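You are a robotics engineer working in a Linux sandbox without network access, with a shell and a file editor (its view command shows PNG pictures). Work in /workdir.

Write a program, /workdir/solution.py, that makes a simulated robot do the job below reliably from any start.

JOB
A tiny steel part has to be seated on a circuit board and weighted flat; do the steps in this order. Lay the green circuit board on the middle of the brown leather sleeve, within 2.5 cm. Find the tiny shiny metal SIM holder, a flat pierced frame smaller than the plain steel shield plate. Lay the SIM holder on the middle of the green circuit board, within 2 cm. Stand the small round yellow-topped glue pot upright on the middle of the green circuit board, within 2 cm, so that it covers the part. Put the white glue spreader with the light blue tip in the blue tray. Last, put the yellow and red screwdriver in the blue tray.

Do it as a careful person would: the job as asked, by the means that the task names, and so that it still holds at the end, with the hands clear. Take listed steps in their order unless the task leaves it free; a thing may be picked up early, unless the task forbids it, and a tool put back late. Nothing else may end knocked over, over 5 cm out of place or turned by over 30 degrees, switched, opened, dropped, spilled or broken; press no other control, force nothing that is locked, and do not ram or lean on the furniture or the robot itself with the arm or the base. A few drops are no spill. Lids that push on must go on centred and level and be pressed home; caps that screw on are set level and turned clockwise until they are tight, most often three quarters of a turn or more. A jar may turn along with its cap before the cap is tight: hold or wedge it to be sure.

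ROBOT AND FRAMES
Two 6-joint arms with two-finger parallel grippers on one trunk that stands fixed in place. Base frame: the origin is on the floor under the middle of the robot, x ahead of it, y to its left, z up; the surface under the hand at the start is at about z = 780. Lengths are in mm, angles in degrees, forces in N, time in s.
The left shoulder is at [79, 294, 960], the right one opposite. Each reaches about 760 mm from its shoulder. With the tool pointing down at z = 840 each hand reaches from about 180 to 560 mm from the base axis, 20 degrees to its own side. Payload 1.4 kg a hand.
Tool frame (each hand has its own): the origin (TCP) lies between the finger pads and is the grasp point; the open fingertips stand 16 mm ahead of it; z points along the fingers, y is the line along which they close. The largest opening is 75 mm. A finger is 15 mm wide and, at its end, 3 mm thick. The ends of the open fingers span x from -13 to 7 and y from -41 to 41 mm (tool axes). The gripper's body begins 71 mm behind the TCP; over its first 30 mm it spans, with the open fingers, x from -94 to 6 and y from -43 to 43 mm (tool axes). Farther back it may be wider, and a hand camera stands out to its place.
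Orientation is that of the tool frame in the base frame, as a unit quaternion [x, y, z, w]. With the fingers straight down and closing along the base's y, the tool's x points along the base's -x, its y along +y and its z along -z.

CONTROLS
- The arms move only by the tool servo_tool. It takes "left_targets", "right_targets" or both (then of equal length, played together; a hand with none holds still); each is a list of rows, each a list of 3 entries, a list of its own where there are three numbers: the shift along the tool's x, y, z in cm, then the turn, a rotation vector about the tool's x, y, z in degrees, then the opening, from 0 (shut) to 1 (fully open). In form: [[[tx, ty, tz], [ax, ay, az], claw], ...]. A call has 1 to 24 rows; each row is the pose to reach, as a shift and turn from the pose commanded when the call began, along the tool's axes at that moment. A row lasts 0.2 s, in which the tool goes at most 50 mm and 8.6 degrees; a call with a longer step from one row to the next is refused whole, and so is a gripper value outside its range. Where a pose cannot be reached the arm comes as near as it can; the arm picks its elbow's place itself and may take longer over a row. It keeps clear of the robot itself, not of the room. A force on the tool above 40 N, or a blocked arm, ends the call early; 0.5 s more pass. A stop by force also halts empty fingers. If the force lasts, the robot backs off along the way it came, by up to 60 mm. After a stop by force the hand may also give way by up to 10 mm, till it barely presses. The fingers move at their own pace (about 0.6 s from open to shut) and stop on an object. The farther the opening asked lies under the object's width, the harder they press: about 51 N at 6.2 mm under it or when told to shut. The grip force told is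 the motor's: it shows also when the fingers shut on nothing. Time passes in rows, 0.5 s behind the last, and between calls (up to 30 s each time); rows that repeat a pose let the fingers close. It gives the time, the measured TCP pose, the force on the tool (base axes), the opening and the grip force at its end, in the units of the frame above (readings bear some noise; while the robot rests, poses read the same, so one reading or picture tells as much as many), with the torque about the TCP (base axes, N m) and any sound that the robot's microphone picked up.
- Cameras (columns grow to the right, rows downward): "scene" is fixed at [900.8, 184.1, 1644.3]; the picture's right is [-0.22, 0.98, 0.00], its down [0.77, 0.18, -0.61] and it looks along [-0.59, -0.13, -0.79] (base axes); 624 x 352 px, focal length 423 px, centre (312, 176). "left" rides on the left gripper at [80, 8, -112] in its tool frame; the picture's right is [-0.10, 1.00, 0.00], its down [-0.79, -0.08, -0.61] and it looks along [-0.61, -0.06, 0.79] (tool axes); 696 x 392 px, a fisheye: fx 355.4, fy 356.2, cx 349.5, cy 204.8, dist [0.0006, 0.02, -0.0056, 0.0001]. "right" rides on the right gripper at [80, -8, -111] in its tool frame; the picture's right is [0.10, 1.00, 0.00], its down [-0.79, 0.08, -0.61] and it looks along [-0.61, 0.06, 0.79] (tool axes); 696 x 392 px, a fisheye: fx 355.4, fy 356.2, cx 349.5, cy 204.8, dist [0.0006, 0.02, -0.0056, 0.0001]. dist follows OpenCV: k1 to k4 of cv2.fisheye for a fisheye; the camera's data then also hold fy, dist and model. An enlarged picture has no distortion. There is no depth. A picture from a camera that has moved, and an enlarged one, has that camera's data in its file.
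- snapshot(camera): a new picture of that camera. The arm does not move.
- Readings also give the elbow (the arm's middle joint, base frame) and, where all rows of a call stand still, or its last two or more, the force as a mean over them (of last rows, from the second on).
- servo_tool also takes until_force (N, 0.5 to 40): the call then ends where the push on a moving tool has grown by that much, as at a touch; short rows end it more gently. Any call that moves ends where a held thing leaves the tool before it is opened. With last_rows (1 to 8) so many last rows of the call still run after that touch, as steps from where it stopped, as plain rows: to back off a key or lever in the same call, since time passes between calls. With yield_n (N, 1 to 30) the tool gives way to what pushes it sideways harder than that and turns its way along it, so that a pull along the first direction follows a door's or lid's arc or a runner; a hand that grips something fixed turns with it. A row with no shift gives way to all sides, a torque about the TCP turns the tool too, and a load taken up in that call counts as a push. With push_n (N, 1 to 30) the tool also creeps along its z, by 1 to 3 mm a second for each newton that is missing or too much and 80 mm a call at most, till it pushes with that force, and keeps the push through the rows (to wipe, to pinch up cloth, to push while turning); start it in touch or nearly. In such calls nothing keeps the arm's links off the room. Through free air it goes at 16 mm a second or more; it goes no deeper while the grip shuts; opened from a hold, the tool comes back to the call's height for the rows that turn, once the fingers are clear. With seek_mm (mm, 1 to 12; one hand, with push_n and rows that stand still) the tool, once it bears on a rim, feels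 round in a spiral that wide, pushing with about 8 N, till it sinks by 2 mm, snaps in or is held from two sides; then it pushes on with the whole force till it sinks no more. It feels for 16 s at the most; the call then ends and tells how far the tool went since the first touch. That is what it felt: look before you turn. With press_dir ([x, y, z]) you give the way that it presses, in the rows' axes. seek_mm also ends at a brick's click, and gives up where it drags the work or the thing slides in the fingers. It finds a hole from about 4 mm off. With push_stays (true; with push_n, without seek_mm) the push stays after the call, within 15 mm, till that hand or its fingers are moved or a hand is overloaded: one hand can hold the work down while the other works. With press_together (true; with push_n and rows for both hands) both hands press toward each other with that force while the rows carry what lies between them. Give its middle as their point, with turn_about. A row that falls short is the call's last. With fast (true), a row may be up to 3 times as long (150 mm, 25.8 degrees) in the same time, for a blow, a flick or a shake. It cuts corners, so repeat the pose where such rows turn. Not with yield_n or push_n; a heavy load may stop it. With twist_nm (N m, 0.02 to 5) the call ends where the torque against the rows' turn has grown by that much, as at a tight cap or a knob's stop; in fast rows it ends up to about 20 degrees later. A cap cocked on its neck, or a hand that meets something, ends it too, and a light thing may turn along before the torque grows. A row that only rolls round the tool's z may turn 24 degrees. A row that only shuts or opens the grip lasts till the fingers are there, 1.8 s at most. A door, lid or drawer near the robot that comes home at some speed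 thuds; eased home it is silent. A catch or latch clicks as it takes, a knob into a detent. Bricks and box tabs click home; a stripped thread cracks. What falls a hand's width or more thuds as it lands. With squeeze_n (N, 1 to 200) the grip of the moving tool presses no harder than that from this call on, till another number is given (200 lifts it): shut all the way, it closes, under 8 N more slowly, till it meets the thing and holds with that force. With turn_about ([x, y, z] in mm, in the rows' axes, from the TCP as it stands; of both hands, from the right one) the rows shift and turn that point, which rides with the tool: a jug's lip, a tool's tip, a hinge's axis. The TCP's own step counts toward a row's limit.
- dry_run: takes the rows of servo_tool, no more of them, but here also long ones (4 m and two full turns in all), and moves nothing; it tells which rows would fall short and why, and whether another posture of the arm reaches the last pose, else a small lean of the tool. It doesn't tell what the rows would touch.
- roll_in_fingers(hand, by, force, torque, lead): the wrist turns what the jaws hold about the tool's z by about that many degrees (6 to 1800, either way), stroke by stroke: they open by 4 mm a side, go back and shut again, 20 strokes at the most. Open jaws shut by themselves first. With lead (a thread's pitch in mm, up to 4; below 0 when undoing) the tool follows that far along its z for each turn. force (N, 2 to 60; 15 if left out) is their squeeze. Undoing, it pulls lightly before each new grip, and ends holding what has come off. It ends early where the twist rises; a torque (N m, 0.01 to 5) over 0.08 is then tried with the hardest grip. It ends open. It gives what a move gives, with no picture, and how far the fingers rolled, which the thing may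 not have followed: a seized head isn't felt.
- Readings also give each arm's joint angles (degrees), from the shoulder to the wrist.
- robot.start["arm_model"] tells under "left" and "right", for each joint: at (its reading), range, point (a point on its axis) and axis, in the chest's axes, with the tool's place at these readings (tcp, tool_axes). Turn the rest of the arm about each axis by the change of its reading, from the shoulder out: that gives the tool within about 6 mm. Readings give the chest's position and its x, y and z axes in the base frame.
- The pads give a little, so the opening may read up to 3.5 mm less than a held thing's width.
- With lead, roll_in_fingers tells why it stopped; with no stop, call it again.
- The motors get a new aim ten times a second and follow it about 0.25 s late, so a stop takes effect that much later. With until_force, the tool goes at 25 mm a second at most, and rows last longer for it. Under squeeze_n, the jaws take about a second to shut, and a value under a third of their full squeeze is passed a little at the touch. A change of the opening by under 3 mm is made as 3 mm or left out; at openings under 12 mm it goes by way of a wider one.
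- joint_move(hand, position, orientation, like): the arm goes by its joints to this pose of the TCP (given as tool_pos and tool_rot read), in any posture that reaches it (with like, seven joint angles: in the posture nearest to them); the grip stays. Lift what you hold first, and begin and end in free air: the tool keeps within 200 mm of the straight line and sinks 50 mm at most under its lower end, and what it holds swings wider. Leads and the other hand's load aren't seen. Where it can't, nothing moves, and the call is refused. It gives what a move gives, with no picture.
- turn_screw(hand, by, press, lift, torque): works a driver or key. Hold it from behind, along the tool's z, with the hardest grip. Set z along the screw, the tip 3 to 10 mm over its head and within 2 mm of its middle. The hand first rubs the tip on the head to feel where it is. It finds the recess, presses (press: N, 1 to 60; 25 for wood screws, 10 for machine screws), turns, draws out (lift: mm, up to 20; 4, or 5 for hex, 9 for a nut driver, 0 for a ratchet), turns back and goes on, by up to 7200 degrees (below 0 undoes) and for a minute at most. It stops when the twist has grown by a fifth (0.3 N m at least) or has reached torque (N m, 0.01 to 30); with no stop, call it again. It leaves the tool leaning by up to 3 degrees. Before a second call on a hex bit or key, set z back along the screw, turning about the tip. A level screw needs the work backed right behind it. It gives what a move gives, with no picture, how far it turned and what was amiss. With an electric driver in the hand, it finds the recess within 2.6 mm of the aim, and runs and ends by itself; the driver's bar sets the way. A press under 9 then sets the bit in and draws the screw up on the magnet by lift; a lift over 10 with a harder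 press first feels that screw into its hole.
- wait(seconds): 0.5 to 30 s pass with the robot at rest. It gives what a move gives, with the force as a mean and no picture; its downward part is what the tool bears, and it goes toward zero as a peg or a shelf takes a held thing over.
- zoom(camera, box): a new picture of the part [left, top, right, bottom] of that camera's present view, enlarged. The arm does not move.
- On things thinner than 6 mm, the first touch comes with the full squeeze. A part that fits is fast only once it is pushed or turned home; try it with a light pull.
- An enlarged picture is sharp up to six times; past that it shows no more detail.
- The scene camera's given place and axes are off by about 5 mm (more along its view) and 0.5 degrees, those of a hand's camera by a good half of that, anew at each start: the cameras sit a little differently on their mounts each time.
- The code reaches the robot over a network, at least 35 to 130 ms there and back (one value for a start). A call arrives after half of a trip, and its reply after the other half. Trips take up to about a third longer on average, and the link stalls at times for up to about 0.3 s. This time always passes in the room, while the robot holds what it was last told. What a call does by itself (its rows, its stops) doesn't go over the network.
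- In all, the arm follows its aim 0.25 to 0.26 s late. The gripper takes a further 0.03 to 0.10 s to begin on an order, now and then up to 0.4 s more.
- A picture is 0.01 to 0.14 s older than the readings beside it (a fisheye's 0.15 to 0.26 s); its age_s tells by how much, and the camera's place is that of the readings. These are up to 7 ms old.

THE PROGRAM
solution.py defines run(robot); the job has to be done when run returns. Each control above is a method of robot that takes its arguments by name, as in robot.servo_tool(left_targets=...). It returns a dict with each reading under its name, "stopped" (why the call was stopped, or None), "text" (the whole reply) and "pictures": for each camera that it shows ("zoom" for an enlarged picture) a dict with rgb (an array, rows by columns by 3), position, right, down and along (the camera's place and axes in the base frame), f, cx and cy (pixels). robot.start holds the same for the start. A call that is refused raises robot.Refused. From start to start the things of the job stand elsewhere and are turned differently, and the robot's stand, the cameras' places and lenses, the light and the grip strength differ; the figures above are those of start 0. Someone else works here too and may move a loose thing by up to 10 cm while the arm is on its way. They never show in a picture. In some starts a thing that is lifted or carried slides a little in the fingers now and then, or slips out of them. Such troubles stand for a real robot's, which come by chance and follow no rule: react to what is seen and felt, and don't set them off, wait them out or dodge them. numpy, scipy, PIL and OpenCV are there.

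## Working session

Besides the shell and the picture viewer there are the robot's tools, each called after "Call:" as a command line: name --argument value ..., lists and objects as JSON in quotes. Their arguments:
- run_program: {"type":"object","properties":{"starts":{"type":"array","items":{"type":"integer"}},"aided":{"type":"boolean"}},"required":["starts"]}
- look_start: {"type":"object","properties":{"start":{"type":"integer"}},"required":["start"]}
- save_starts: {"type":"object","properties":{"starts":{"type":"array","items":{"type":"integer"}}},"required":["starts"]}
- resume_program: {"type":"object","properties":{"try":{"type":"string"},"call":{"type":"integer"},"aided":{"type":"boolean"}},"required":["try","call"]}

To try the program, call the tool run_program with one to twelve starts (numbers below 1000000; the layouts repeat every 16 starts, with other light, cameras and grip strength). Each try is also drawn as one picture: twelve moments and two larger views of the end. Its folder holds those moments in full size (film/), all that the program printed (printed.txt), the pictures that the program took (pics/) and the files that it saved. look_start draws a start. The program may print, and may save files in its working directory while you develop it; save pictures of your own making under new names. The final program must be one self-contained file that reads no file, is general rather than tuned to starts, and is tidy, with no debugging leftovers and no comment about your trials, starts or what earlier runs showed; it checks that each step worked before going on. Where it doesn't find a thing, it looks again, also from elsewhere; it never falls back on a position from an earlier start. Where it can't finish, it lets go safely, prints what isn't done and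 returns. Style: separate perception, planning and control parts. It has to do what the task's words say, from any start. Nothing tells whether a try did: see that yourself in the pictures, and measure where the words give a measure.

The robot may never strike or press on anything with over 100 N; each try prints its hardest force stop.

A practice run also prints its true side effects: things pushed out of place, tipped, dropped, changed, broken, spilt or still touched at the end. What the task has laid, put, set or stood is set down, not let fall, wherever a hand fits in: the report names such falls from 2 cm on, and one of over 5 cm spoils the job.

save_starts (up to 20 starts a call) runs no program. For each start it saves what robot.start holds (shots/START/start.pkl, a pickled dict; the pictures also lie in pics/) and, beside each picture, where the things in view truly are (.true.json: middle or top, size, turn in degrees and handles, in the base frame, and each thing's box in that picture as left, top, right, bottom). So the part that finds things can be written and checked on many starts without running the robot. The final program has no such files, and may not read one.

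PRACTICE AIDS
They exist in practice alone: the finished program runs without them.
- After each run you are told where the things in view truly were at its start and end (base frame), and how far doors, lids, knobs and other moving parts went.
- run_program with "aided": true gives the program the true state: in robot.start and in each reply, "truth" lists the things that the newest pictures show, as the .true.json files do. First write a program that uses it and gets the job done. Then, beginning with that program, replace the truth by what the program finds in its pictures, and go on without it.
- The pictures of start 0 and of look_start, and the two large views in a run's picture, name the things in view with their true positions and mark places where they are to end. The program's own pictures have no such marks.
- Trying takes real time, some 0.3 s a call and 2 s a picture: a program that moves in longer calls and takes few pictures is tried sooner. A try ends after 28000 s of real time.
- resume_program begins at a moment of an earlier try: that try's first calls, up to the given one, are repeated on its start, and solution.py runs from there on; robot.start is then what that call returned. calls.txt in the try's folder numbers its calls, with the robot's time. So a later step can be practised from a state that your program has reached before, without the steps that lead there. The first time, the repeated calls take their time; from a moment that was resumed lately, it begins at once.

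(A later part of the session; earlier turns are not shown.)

View /workdir/out/sc0.png

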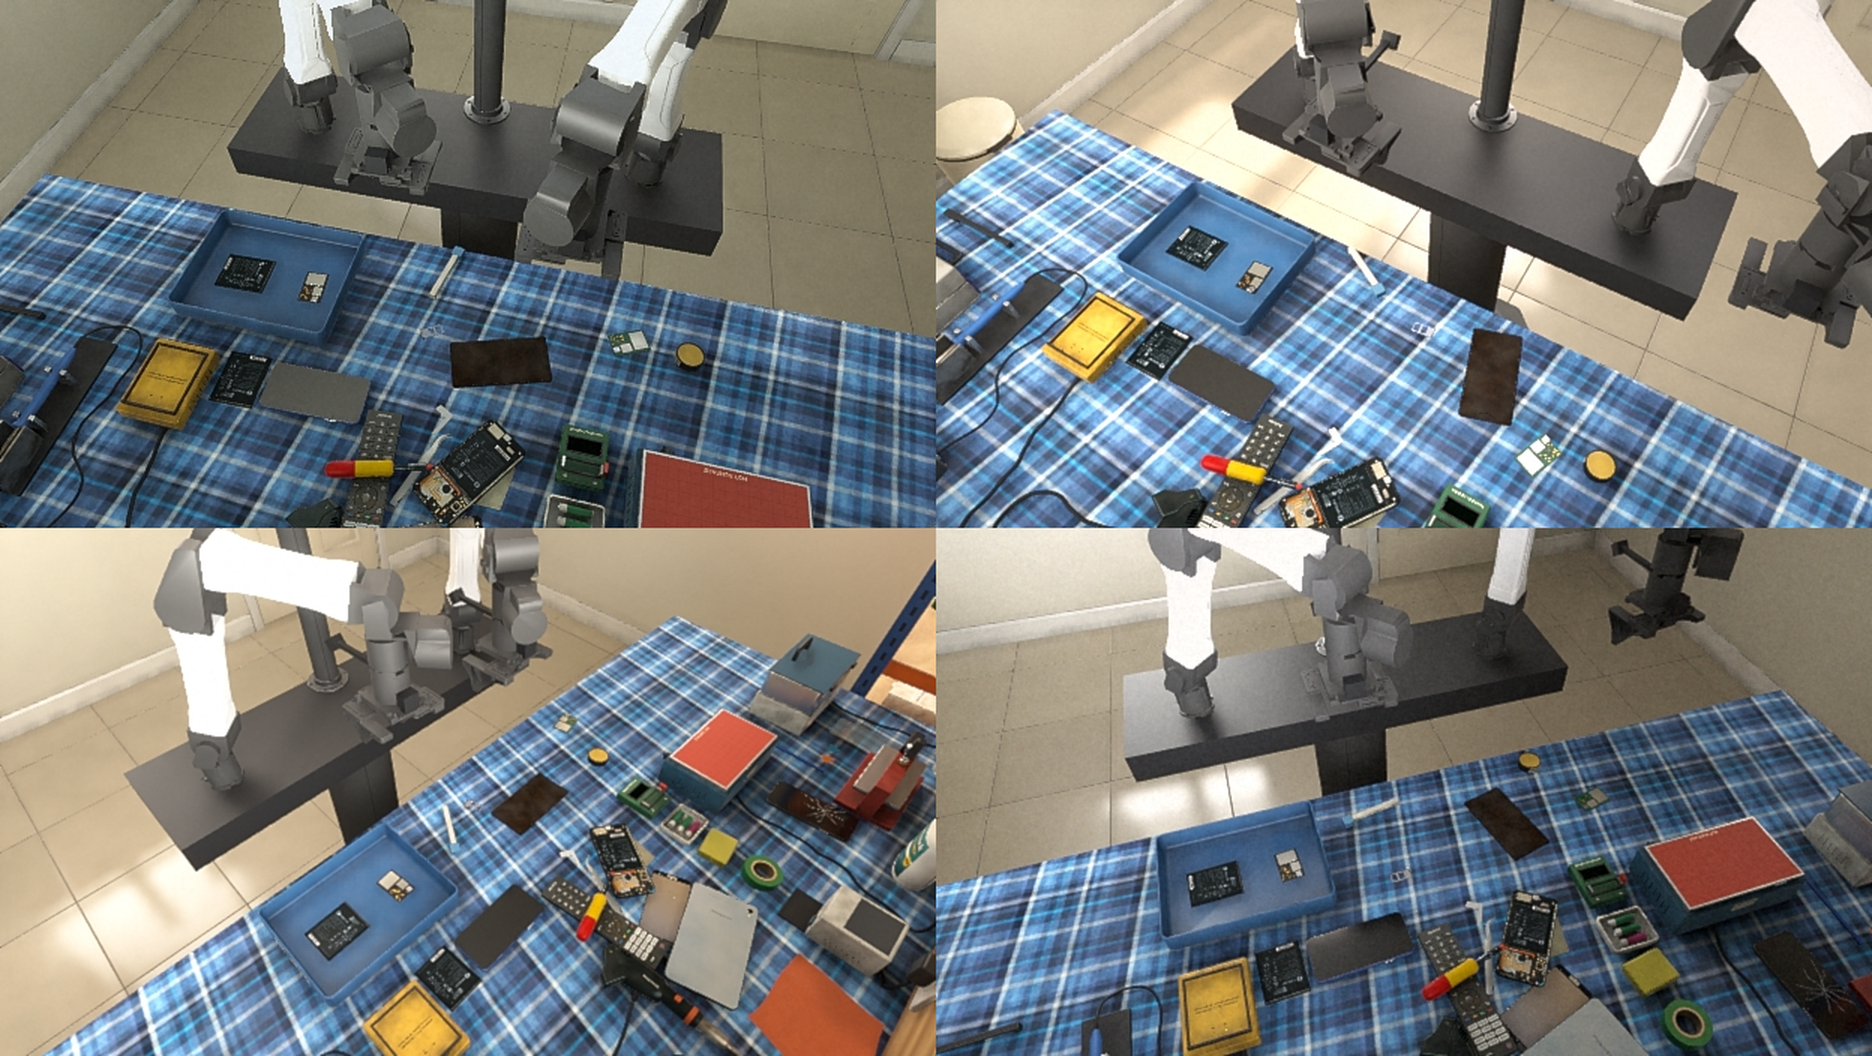

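View /workdir/out/sc1.png

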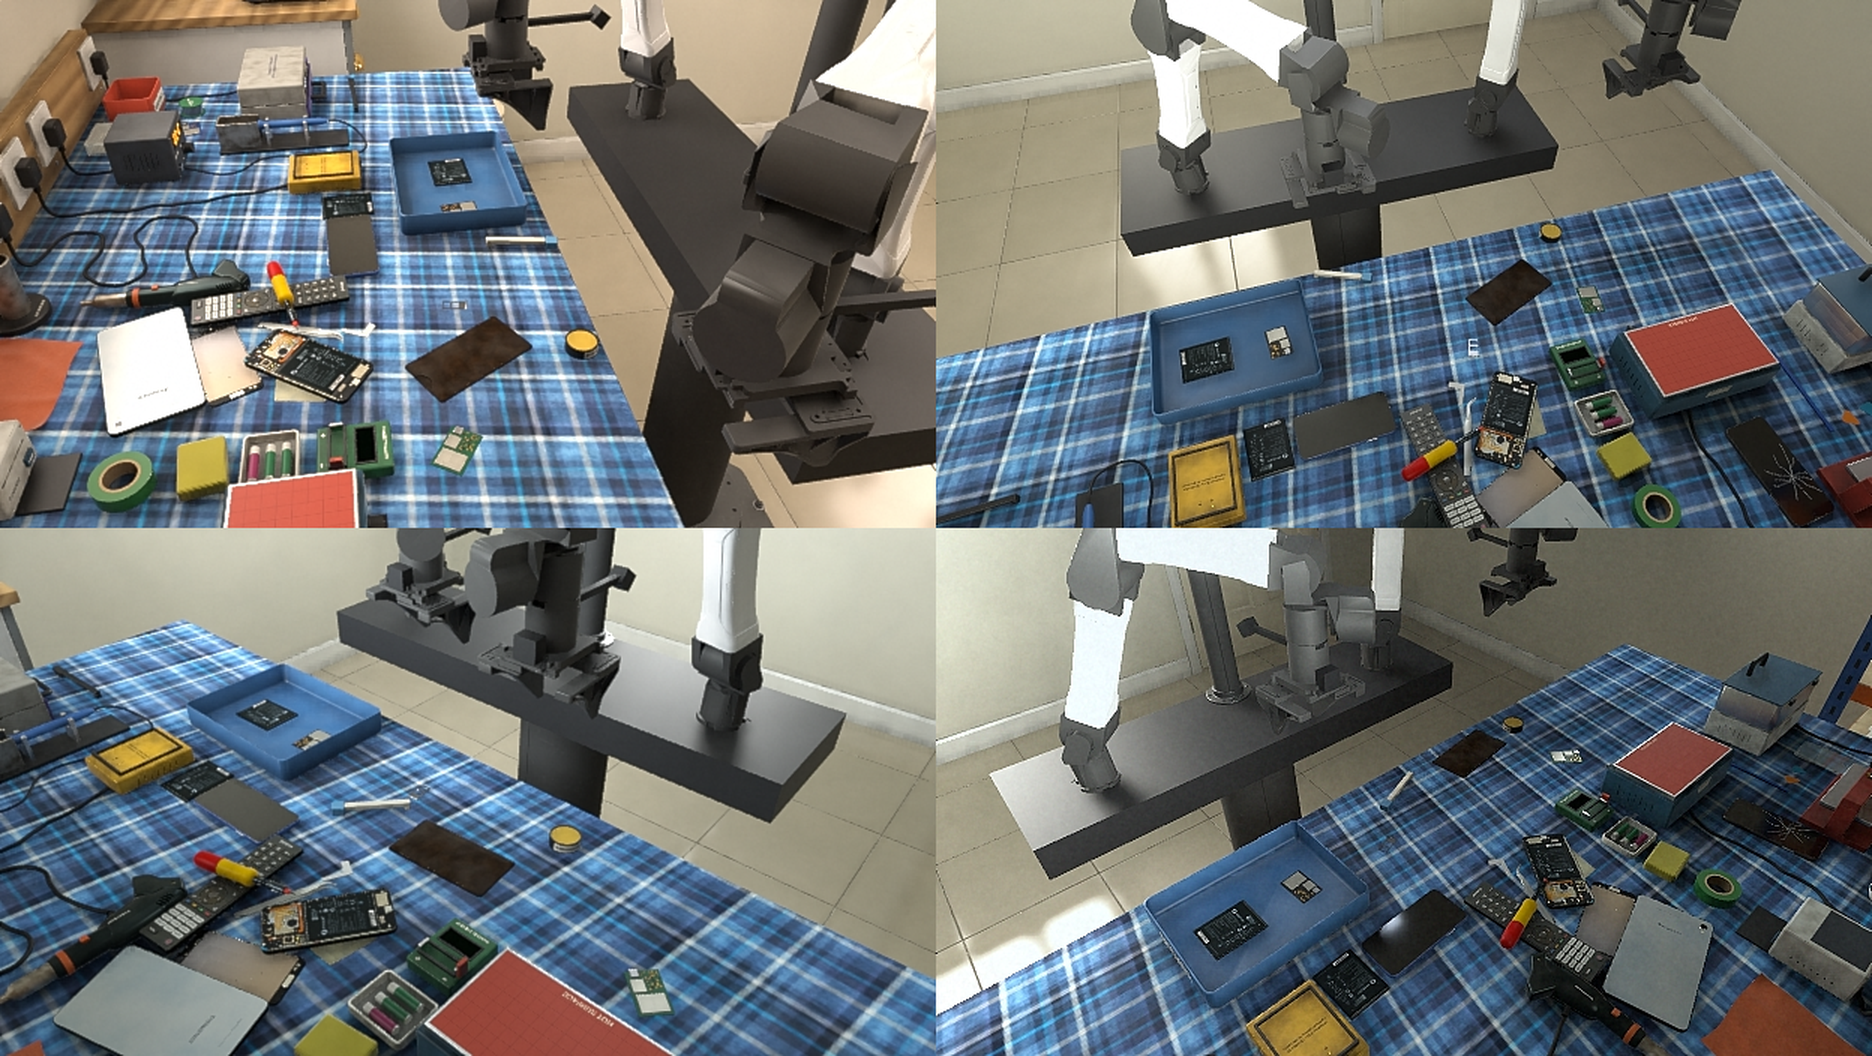

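View /workdir/out/sc2.png

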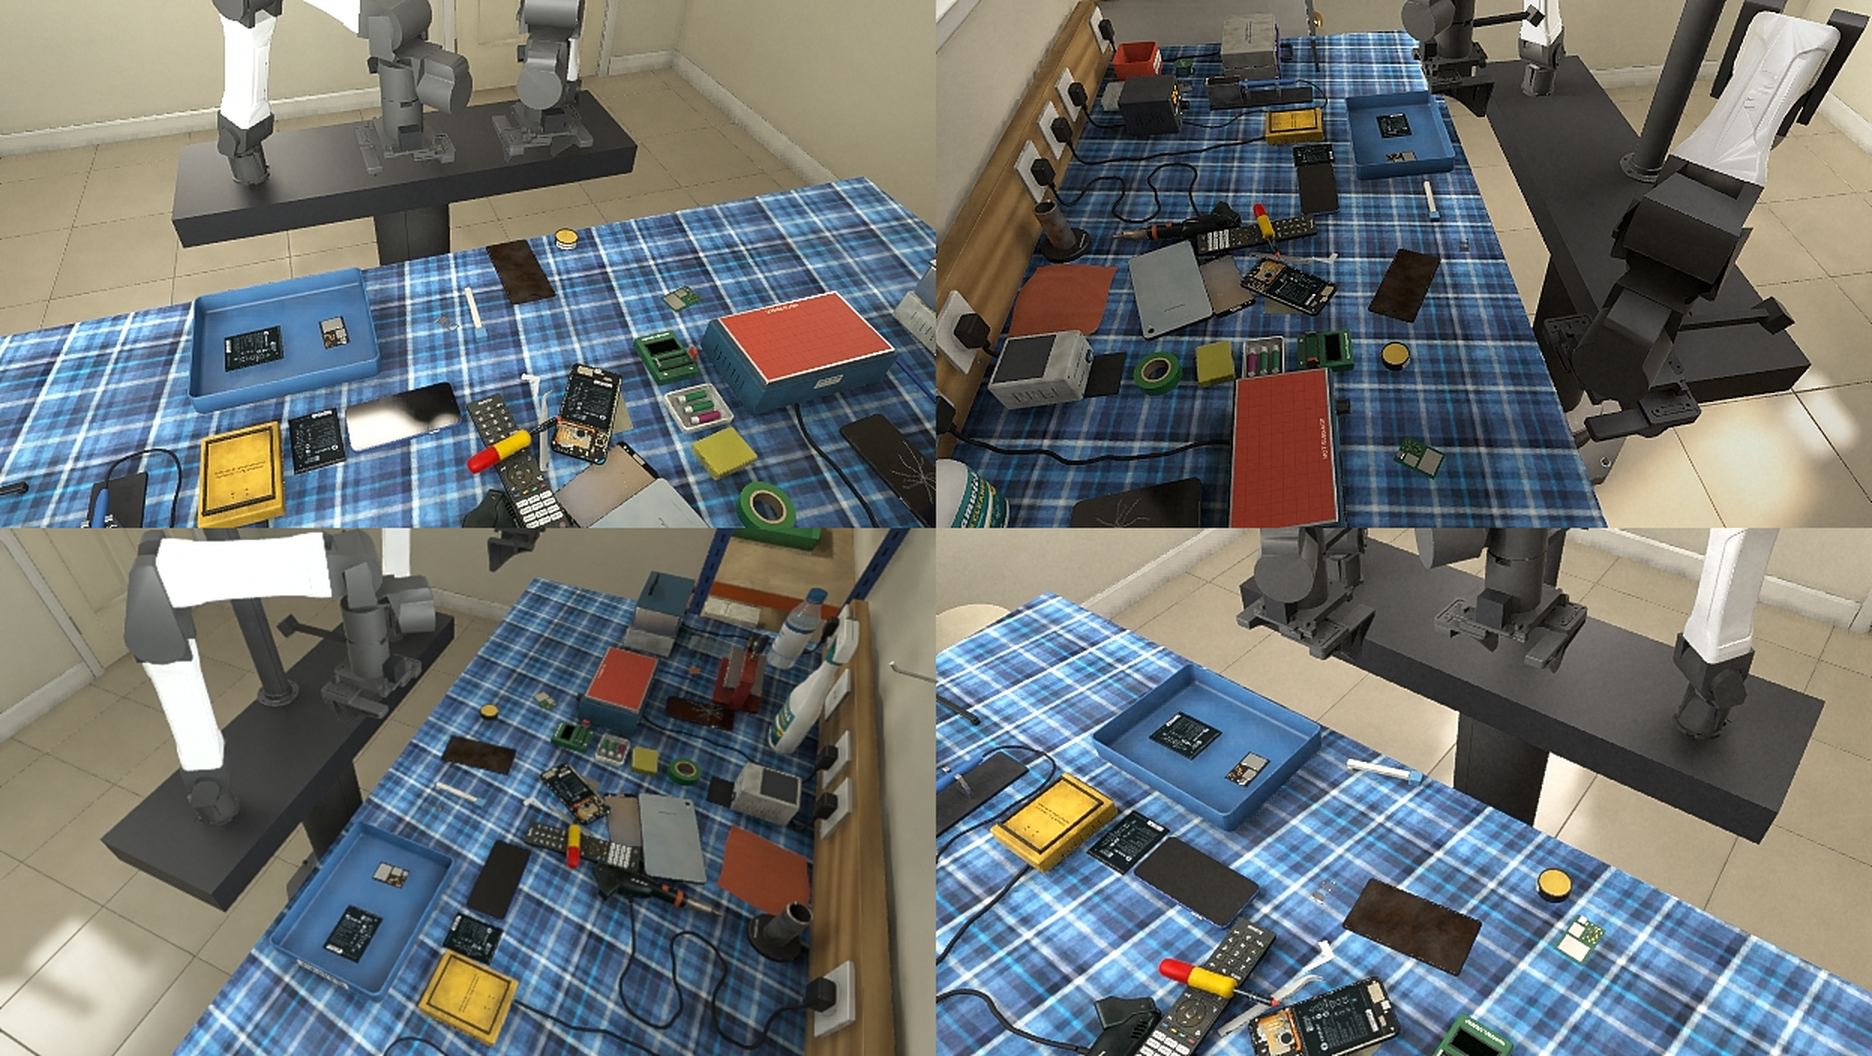

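View /workdir/out/sc3.png

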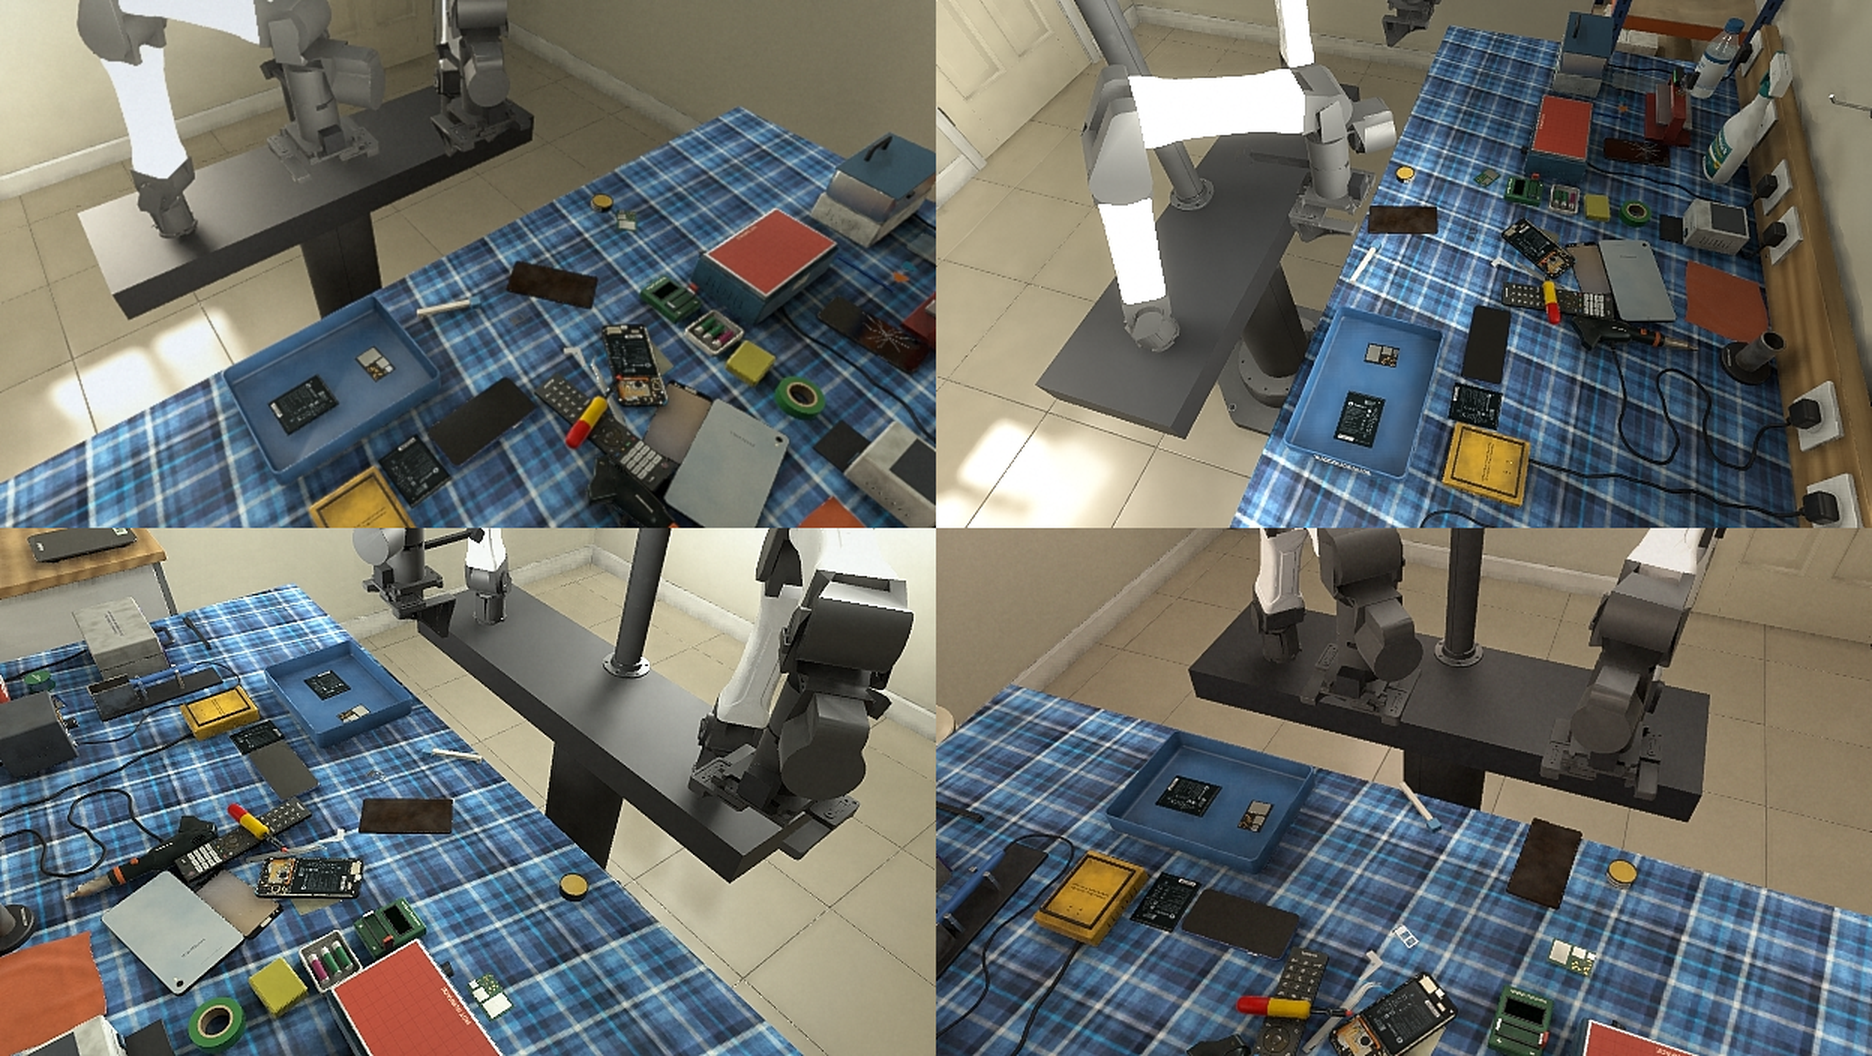

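```bash
cd /workdir; cat > solution.py <<'E'
import numpy as np, time, os, sys, pickle
from scipy.spatial.transform import Rotation as Rot
def proj(p,X):
    d=np.array(X,float)-p['position']
    return np.array([p['cx']+p['f']*(d@p['right'])/(d@p['along']),p['cy']+p['f']*(d@p['down'])/(d@p['along'])])
def run(robot):
    print(os.getcwd(), os.listdir('.'), sys.version, os.cpu_count(), os.path.exists('/workdir/dev'))
    s=robot.start
    print(s.keys()); print(type(s['truth']), str(s['truth'])[:600])
    T=s['truth']
    T={t['name']:t for t in (T if isinstance(T,list) else T['things']) if 'centre' in t}
    p=s['pictures']['scene']
    for n in ['sim holder','green circuit board','glue spreader','screen glue pot','yellow and red screwdriver']:
        u=proj(p,T[n]['centre'])
        t=time.time()
        r=robot.zoom(camera='scene',box=[int(u[0]-52),int(u[1]-29),int(u[0]+52),int(u[1]+29)])
        z=r['pictures']['zoom']
        print(n,time.time()-t,{k:(v.shape if k=='rgb' else v) for k,v in z.items()})
    print(r['text']); print(r.keys())
    r=robot.zoom(camera='scene',box=[200,150,350,300]); z=r['pictures']['zoom'];print({k:(v.shape if k=='rgb' else v) for k,v in z.items()})
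    r=robot.zoom(camera='right',box=[340,160,460,240]); z=r['pictures']['zoom'];print({k:(v.shape if k=='rgb' else v) for k,v in z.items()})
    r=robot.zoom(camera='right',box=[0,0,696,392]); z=r['pictures']['zoom'];print({k:(v.shape if k=='rgb' else v) for k,v in z.items()})
    t=time.time()
    r=robot.servo_tool(right_targets=[[[-2*i,1*i,1*i],[0,0,0],1] for i in range(1,8)])
    print(time.time()-t,r['text'],r['pictures'].keys())
    r=robot.wait(seconds=1);print(r['text'])
    r=robot.snapshot(camera='right');print(r['text'])
    r=robot.servo_tool(right_targets=[[[0,0,0],[0,0,0],0]]*3)
    print(r['text'])
    r=robot.snapshot(camera='right')
    r=robot.dry_run(right_targets=[[[-30,0,0],[0,0,0],0]])
    print(r)
    r=robot.joint_move(hand='right',position=[400,-100,950],orientation=[0,1,0,0])
    print(r['text'])
E
```

```text
(no output)
```

Call:
run_program --starts '[0]' --aided true

```text
start 0: the program ran to its end; ended at 8 s after 15 calls; force stops 0; side effects: none; picture: runs/002_start0/film.png
truly, at the start (base frame, mm): green circuit board middle [354.0, 314.0, 781.0], turned -65.0 degrees; brown leather phone sleeve middle [433.0, 126.0, 782.0], turned 107.0 degrees; sim holder middle [406.0, 11.0, 781.0], turned 30.0 degrees; screen glue pot middle [362.0, 404.0, 786.0], turned -6.0 degrees; glue spreader middle [292.0, 6.0, 786.0], turned 168.0 degrees; parts tray top [370.0, -270.0, 783.0], turned 0.0 degrees; yellow and red screwdriver middle [638.0, 7.0, 808.0], turned -75.0 degrees; black circuit board middle [370.0, -200.0, 785.0], turned 5.0 degrees; cell tester middle [555.0, 265.0, 794.0], turned -90.0 degrees; parts tray middle [370.0, -270.0, 800.0], turned 0.0 degrees; cell tester slider middle [573.0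, 293.0, 807.0], slid to -0.0 (shut 0.0, open 4.0); white corner bracket middle [545.0, 64.0, 781.0], turned -90.0 degrees; heating plate dial middle [536.0, 373.0, 811.0], turned to 0.0 degrees (shut 0.0, open 270.0); phone battery middle [596.0, 126.0, 786.0], turned -125.0 degrees; spare phone battery middle [370.0, -320.0, 786.0], turned 2.0 degrees; steel shield plate middle [617.0, 156.0, 780.0], turned -90.0 degrees
truly, at the end (base frame, mm): green circuit board middle [354.0, 314.0, 781.0], turned -65.0 degrees; brown leather phone sleeve middle [433.0, 126.0, 782.0], turned 107.0 degrees; sim holder middle [406.0, 11.0, 781.0], turned 30.0 degrees; screen glue pot middle [362.0, 404.0, 786.0], turned -6.0 degrees; glue spreader middle [292.0, 6.0, 786.0], turned 168.0 degrees; parts tray top [370.0, -270.0, 783.0], turned 0.0 degrees; yellow and red screwdriver middle [638.0, 7.0, 808.0], turned -75.0 degrees; black circuit board middle [370.0, -200.0, 785.0], turned 5.0 degrees; mobile phone middle [547.0, -126.0, 784.0], turned 2.0 degrees; parts tray middle [370.0, -270.0, 800.0], turned 0.0 degrees; remote number zero key middle [575.0, -14.0, 797.0], slid to -0.0 (shut 0.0, open 1.0); remote list key middle [573.0, 2.0, 797.0], slid to -0.0 (shut 0.0, open 1.0); remote number eight key middle [586.0, -12.0, 797.0], slid to -0.0 (shut 0.0, open 1.0); remote number seven key middle [584.0, 3.0, 797.0], slid to -0.0 (shut 0.0, open 1.0); spare phone battery middle [550.0, -244.0, 782.0], turned -88.0 degrees; white corner bracket middle [545.0, 64.0, 781.0], turned -90.0 degrees
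truly, parts that move: cell tester slider slides from 0 (shut) to 4 (open) mm: -0 at the start, -0 to -0 on the way, -0 at the end; heating plate dial turns from 0 (shut) to 270 (open) degrees: 0 at the start, 0 to 0 on the way, 0 at the end; remote list key slides from 0 (shut) to 1 (open) mm: -0 at the start, -0 to -0 on the way, -0 at the end; remote number two key slides from 0 (shut) to 1 (open) mm: -0 at the start, -0 to -0 on the way, -0 at the end; tweezers upper leg turns from 0 (shut) to 3 (open) degrees: -0 at the start, -0 to -0 on the way, -0 at the end; remote channel down key slides from 0 (shut) to 1 (open) mm: -0 at the start, -0 to -0 on the way, -0 at the end; remote number zero key slides from 0 (shut) to 1 (open) mm: -0 at the start, -0 to -0 on the way, -0 at the end; remote last key slides from 0 (shut) to 1 (open) mm: -0 at the start, -0 to -0 on the way, -0 at the end
 18.0, 13.0], 'yaw': 168.0, 'tilt': 0, 'foot_top_z': [780.0, 793.0]}, {'name': 'parts tray', 'top': [370.0, -270.0, 783.0], 'size': [188.0, 248.0], 'yaw': 0.0}, {'name': 'yellow and red screwdriver', 'centre': [638.0, 7.0, 808.0], 'size': [148.0, 21.0, 21.0], 'yaw': -75.0, 'tilt': 0, 'foot_top_z': [797.0, 818.0]}, {'name': 'white corner bracket', 'centre': [545.0, 64.0, 781.0], 'size': [27.0, 46.0, 1.0], 'yaw': -90.0, 'tilt': 0, 'foot_top_z': [780.0, 781.0]}, {'name': 'remote list key', 'centre': [573.0, 2.0, 797.0], 'handles': [[573.0, 2.0, 797.0]], 'moves': 'slides', 'axis': [0.0, 0.0, -1.0], 'now': -0.0, 'shut_open': [0.0, 1.0]}, {'name': 'mobile phone', 'centre': [547.0, -126.0, 784.0], 'size': [73.0, 152.0, 9.0], 'yaw': 2.0, 'tilt': 0, 'foot_top_z': [780.0, 789.0]}, {'name': 'remote number two key', 'centre': [609.0, -10.0, 797.0], 'handles': [[609.0, -10.0, 797.0]], 'moves':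 'slides', 'axis': [0.0, 0.0, -1.0], 'now': -0.0, 'shut_open': [0.0, 1.0]}, {'name': 'black circuit board', 'centre': [370.0, -200.0, 785.0], 'size': [58.0, 38.0, 3.0], 'yaw': 5.0, 'tilt': 0, 'foot_top_z': [784.0, 787.0]}, {'name': 'tweezers upper leg', 'centre': [619.0, 50.0, 784.0], 'moves': 'turns', 'axis': [-0.37, -0.93, 0.0], 'pivot': [661.0, 34.0, 781.0], 'now': -0.0, 'shut_open': [0.0, 3.0]}, {'name': 'phone battery', 'centre': [596.0, 126.0, 786.0], 'size': [66.0, 83.0, 4.0], 'yaw': -125.0, 'tilt': 1, 'foot_top_z': [782.0, 789.0]}, {'name': 'remote channel down key', 'centre': [635.0, -23.0, 797.0], 'handles': [[635.0, -23.0, 797.0]], 'moves': 'slides', 'axis': [0.0, 0.0, -1.0], 'now': -0.0, 'shut_open': [0.0, 1.0]}, {'name': 'curved tweezers', 'centre': [617.0, 55.0, 781.0], 'size': [122.0, 17.0, 2.0], 'yaw': 158.0, 'tilt': 0, 'foot_top_z': [780.0, 782.0]}], 'pictures': {}}
time: 7.7
left_tool_pos: [341.9, 197.1, 976.5]
left_tool_rot: [-0.001, 1.0, 0.005, -0.002]
left_contact_force: [-0.5, 1.2, -0.2]
left_wrist_torque: [0.0, 0.01, -0.01]
left_grip_width: 75.0
left_grip_force: 0.0
left_joint angles: [17.7, 15.7, 0.0, 87.6, 77.2, 90.4, 17.8]
left_elbow: [146.9, 272.1, 1214.0]
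right_tool_pos: [402.0, -99.8, 947.8]
right_tool_rot: [0.002, 1.0, -0.004, 0.001]
right_contact_force: [7.4, 3.3, 1.8]
right_wrist_torque: [-0.06, -0.04, -0.03]
right_grip_width: 0.0
right_grip_force: 36.1
right_joint angles: [27.6, 38.3, 0.0, 60.6, 81.1, 90.4, 27.8]
right_elbow: [223.2, -214.8, 1167.0]
chest position: [-0.0, -0.2, 960.1]
chest axes: [[1.0, 0.0, 0.0], [0.0, 1.0, 0.0], [0.0, 0.0, 1.0]]
```

```bash
cd /workdir; ls -R runs/002_start0 | head -70; cut -c1-420 runs/002_start0/printed.txt | grep -v -E '^(left_|chest)' | head -90; cat runs/002_start0/calls.txt | cut -c1-200
```

```text
runs/002_start0:
calls.txt
film
film.png
pics
printed.txt
solution.py

runs/002_start0/film:
00_0s.png
01_0s.png
02_0s.png
03_6s.png
04_6s.png
05_6s.png
06_6s.png
07_6s.png
08_6s.png
09_8s.png
10_8s.png
11_8s.png

runs/002_start0/pics:
000_left.json
000_left.png
000_right.json
000_right.png
000_scene.json
000_scene.png
001_zoom.json
001_zoom.png
002_zoom.json
002_zoom.png
003_zoom.json
003_zoom.png
004_zoom.json
004_zoom.png
005_zoom.json
005_zoom.png
006_zoom.json
006_zoom.png
007_zoom.json
007_zoom.png
008_zoom.json
008_zoom.png
011_right.json
011_right.png
014_right.json
014_right.png
/workdir/runs/002_start0 ['.link', 'solution.py', 'printed.txt', 'pics'] 3.13.15 (main, Aug  5 2026, 12:25:43) [GCC 15.3.0] 2 True
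dict_keys(['stopped', 'text', 'time', 'left_tool_pos', 'left_tool_rot', 'left_contact_force', 'left_wrist_torque', 'left_grip_width', 'left_grip_force', 'left_joint angles', 'left_elbow', 'right_tool_pos', 'right_tool_rot', 'right_contact_force', 'right_wrist_torque', 'right_grip_width', 'right_grip_force', 'right_joint angles', 'right_elbow', 'chest position', 'chest axes', 'truth', 'pictures', 'arm_model'])
<class 'list'> [{'name': 'green circuit board', 'centre': [354.0, 314.0, 781.0], 'size': [58.0, 38.0, 3.0], 'yaw': -65.0, 'tilt': 0, 'foot_top_z': [780.0, 783.0]}, {'name': 'brown leather phone sleeve', 'centre': [433.0, 126.0, 782.0], 'size': [150.0, 78.0, 5.0], 'yaw': 107.0, 'tilt': 0, 'foot_top_z': [780.0, 785.0]}, {'name': 'sim holder', 'centre': [406.0, 11.0, 781.0], 'size': [20.0, 34.0, 2.0], 'yaw': 30.0, 'tilt
sim holder 0.4289681911468506 {'position': array([ 900.8,  184.1, 1644.3]), 'right': array([-0.222 ,  0.9751,  0.    ]), 'down': array([ 0.7744,  0.1763, -0.6076]), 'along': array([-0.5924, -0.1349, -0.7943]), 'f': 2539.0, 'cx': 462.0, 'cy': -100.0, 'age_s': 0.033, 'rgb': (352, 624, 3)}
green circuit board 0.31520938873291016 {'position': array([ 900.8,  184.1, 1644.3]), 'right': array([-0.222 ,  0.9751,  0.    ]), 'down': array([ 0.7744,  0.1763, -0.6076]), 'along': array([-0.5924, -0.1349, -0.7943]), 'f': 2539.0, 'cx': -318.0, 'cy': -136.0, 'age_s': 0.043, 'rgb': (352, 624, 3)}
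glue spreader 0.29383373260498047 {'position': array([ 900.8,  184.1, 1644.3]), 'right': array([-0.222 ,  0.9751,  0.    ]), 'down': array([ 0.7744,  0.1763, -0.6076]), 'along': array([-0.5924, -0.1349, -0.7943]), 'f': 2539.0, 'cx': 408.0, 'cy': 134.0, 'age_s': 0.043, 'rgb': (352, 624, 3)}
screen glue pot 0.31809043884277344 {'position': array([ 900.8,  184.1, 1644.3]), 'right': array([-0.222 ,  0.9751,  0.    ]), 'down': array([ 0.7744,  0.1763, -0.6076]), 'along': array([-0.5924, -0.1349, -0.7943]), 'f': 2539.0, 'cx': -558.0, 'cy': -196.0, 'age_s': 0.027, 'rgb': (352, 624, 3)}
yellow and red screwdriver 0.45246052742004395 {'position': array([ 900.8,  184.1, 1644.3]), 'right': array([-0.222 ,  0.9751,  0.    ]), 'down': array([ 0.7744,  0.1763, -0.6076]), 'along': array([-0.5924, -0.1349, -0.7943]), 'f': 2539.0, 'cx': 660.0, 'cy': -646.0, 'age_s': 0.047, 'rgb': (352, 624, 3)}
6.00 times; it has an f, cx and cy of its own
dict_keys(['stopped', 'text', '6.00 times; it has an f, cx and cy of its own', 'truth', 'pictures'])
{'position': array([ 900.8,  184.1, 1644.3]), 'right': array([-0.222 ,  0.9751,  0.    ]), 'down': array([ 0.7744,  0.1763, -0.6076]), 'along': array([-0.5924, -0.1349, -0.7943]), 'f': 993.0, 'cx': 398.8, 'cy': 61.0, 'age_s': 0.047, 'rgb': (352, 624, 3)}
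{'position': array([ 182.9,  -77.8, 1086.5]), 'right': array([-0.1009,  0.9949, -0.0023]), 'down': array([0.7834, 0.0809, 0.6162]), 'along': array([ 0.6133,  0.0603, -0.7876]), 'f': 1989.5, 'cx': 53.2, 'cy': 375.8, 'age_s': 0.163, 'rgb': (696, 696, 3)}
{'position': array([ 182.9,  -77.8, 1086.5]), 'right': array([-0.1008,  0.9949, -0.0023]), 'down': array([0.7834, 0.0809, 0.6162]), 'along': array([ 0.6133,  0.0603, -0.7876]), 'f': 199.2, 'cx': 351.1, 'cy': 359.8, 'age_s': 0.184, 'rgb': (696, 696, 3)}
1.579409122467041 time: 2.9
right_tool_pos: [403.5, 0.2, 910.8]
right_tool_rot: [-0.001, 1.0, 0.001, 0.005]
right_contact_force: [-8.8, -5.7, -2.2]
right_wrist_torque: [0.03, -0.05, -0.04]
right_grip_width: 75.0
right_grip_force: 0.1
right_joint angles: [37.9, 56.3, 0.0, 37.1, 86.0, 90.3, 37.8]
right_elbow: [249.3, -152.7, 1106.9]
right joints allow a turn about the tool's z of: [80.0, -10.0]
time: 4.5
right_tool_pos: [403.7, 0.4, 910.9]
right_tool_rot: [0.0, 1.0, 0.001, 0.006]
right_contact_force: [-4.5, -2.9, -0.5]
right_mean force: [-4.36, -2.48, -0.4]
right_wrist_torque: [0.01, -0.01, 0.01]
right_grip_width: 75.0
right_grip_force: 0.0
right_joint angles: [37.9, 56.3, 0.0, 37.1, 86.0, 90.3, 37.8]
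right_elbow: [249.3, -152.7, 1106.9]
taken
time: 6.5
right_tool_pos: [403.9, 0.5, 910.2]
right_tool_rot: [0.0, 1.0, 0.0, 0.004]
right_contact_force: [-5.8, -3.1, -0.7]
right_mean force: [-8.4, -6.0, -2.09]
right_wrist_torque: [0.02, -0.04, 0.0]
right_grip_width: 0.0
right_grip_force: 35.4
right_joint angles: [37.9, 57.0, 0.0, 35.9, 86.7, 90.3, 37.9]
right_elbow: [251.1, -152.1, 1103.8]
right joints allow a turn about the tool's z of: [80.0, -10.0]
{'stopped': None, 'text': 'right hand would fall short: row 1 (row 1: joint 4 at its end (1 is at the shoulder); short by 292.0 mm and 0.0 degrees; no clear posture reaches the last pose from here)', 'right hand would fall short': 'row 1 (row 1: joint 4 at its end (1 is at the shoulder); short by 292.0 mm and 0.0 degrees; no clear posture reaches the last pose from here)', 'truth': [{'name': 'green circuit board', 'c
time: 7.7
right_tool_pos: [402.0, -99.8, 947.8]
right_tool_rot: [0.002, 1.0, -0.004, 0.001]
right_contact_force: [7.4, 3.3, 1.8]
right_wrist_torque: [-0.06, -0.04, -0.03]
right_grip_width: 0.0
right_grip_force: 36.1
right_joint angles: [27.6, 38.3, 0.0, 60.6, 81.1, 90.4, 27.8]
right_elbow: [223.2, -214.8, 1167.0]
1 0.1 s zoom
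2 0.2 s zoom
3 0.3 s zoom
4 0.4 s zoom
5 0.6 s zoom
6 0.7 s zoom
7 0.8 s zoom
8 0.9 s zoom
9 2.9 s servo_tool
10 4.5 s wait
11 4.6 s snapshot
12 6.5 s servo_tool
13 6.5 s snapshot
14 6.6 s dry_run
15 7.7 s joint_move
```

```bash
cd /workdir; cat > dev/mont.py <<'E'
import sys
from PIL import Image
def mont(files,out,cols=3,w=None):
    ims=[Image.open(f).convert('RGB') if isinstance(f,str) else Image.fromarray(f) for f in files]
    if w: ims=[i.resize((w,int(i.height*w/i.width)),Image.LANCZOS) for i in ims]
    W=max(i.width for i in ims);H=max(i.height for i in ims)
    rows=(len(ims)+cols-1)//cols
    M=Image.new('RGB',(W*cols,H*rows))
    for k,i in enumerate(ims): M.paste(i,((k%cols)*W,(k//cols)*H))
    M.save(out)
if __name__=='__main__':
    mont(sys.argv[4:],sys.argv[1],int(sys.argv[2]),int(sys.argv[3]) or None)
E
P=runs/002_start0/pics; python3 dev/mont.py out/a.png 2 0 $P/00[1-5]_zoom.png $P/006_zoom.png;  python3 dev/mont.py out/b.png 2 0 $P/00[78]_zoom.png $P/01*_right.png
```

```text
(no output)
```

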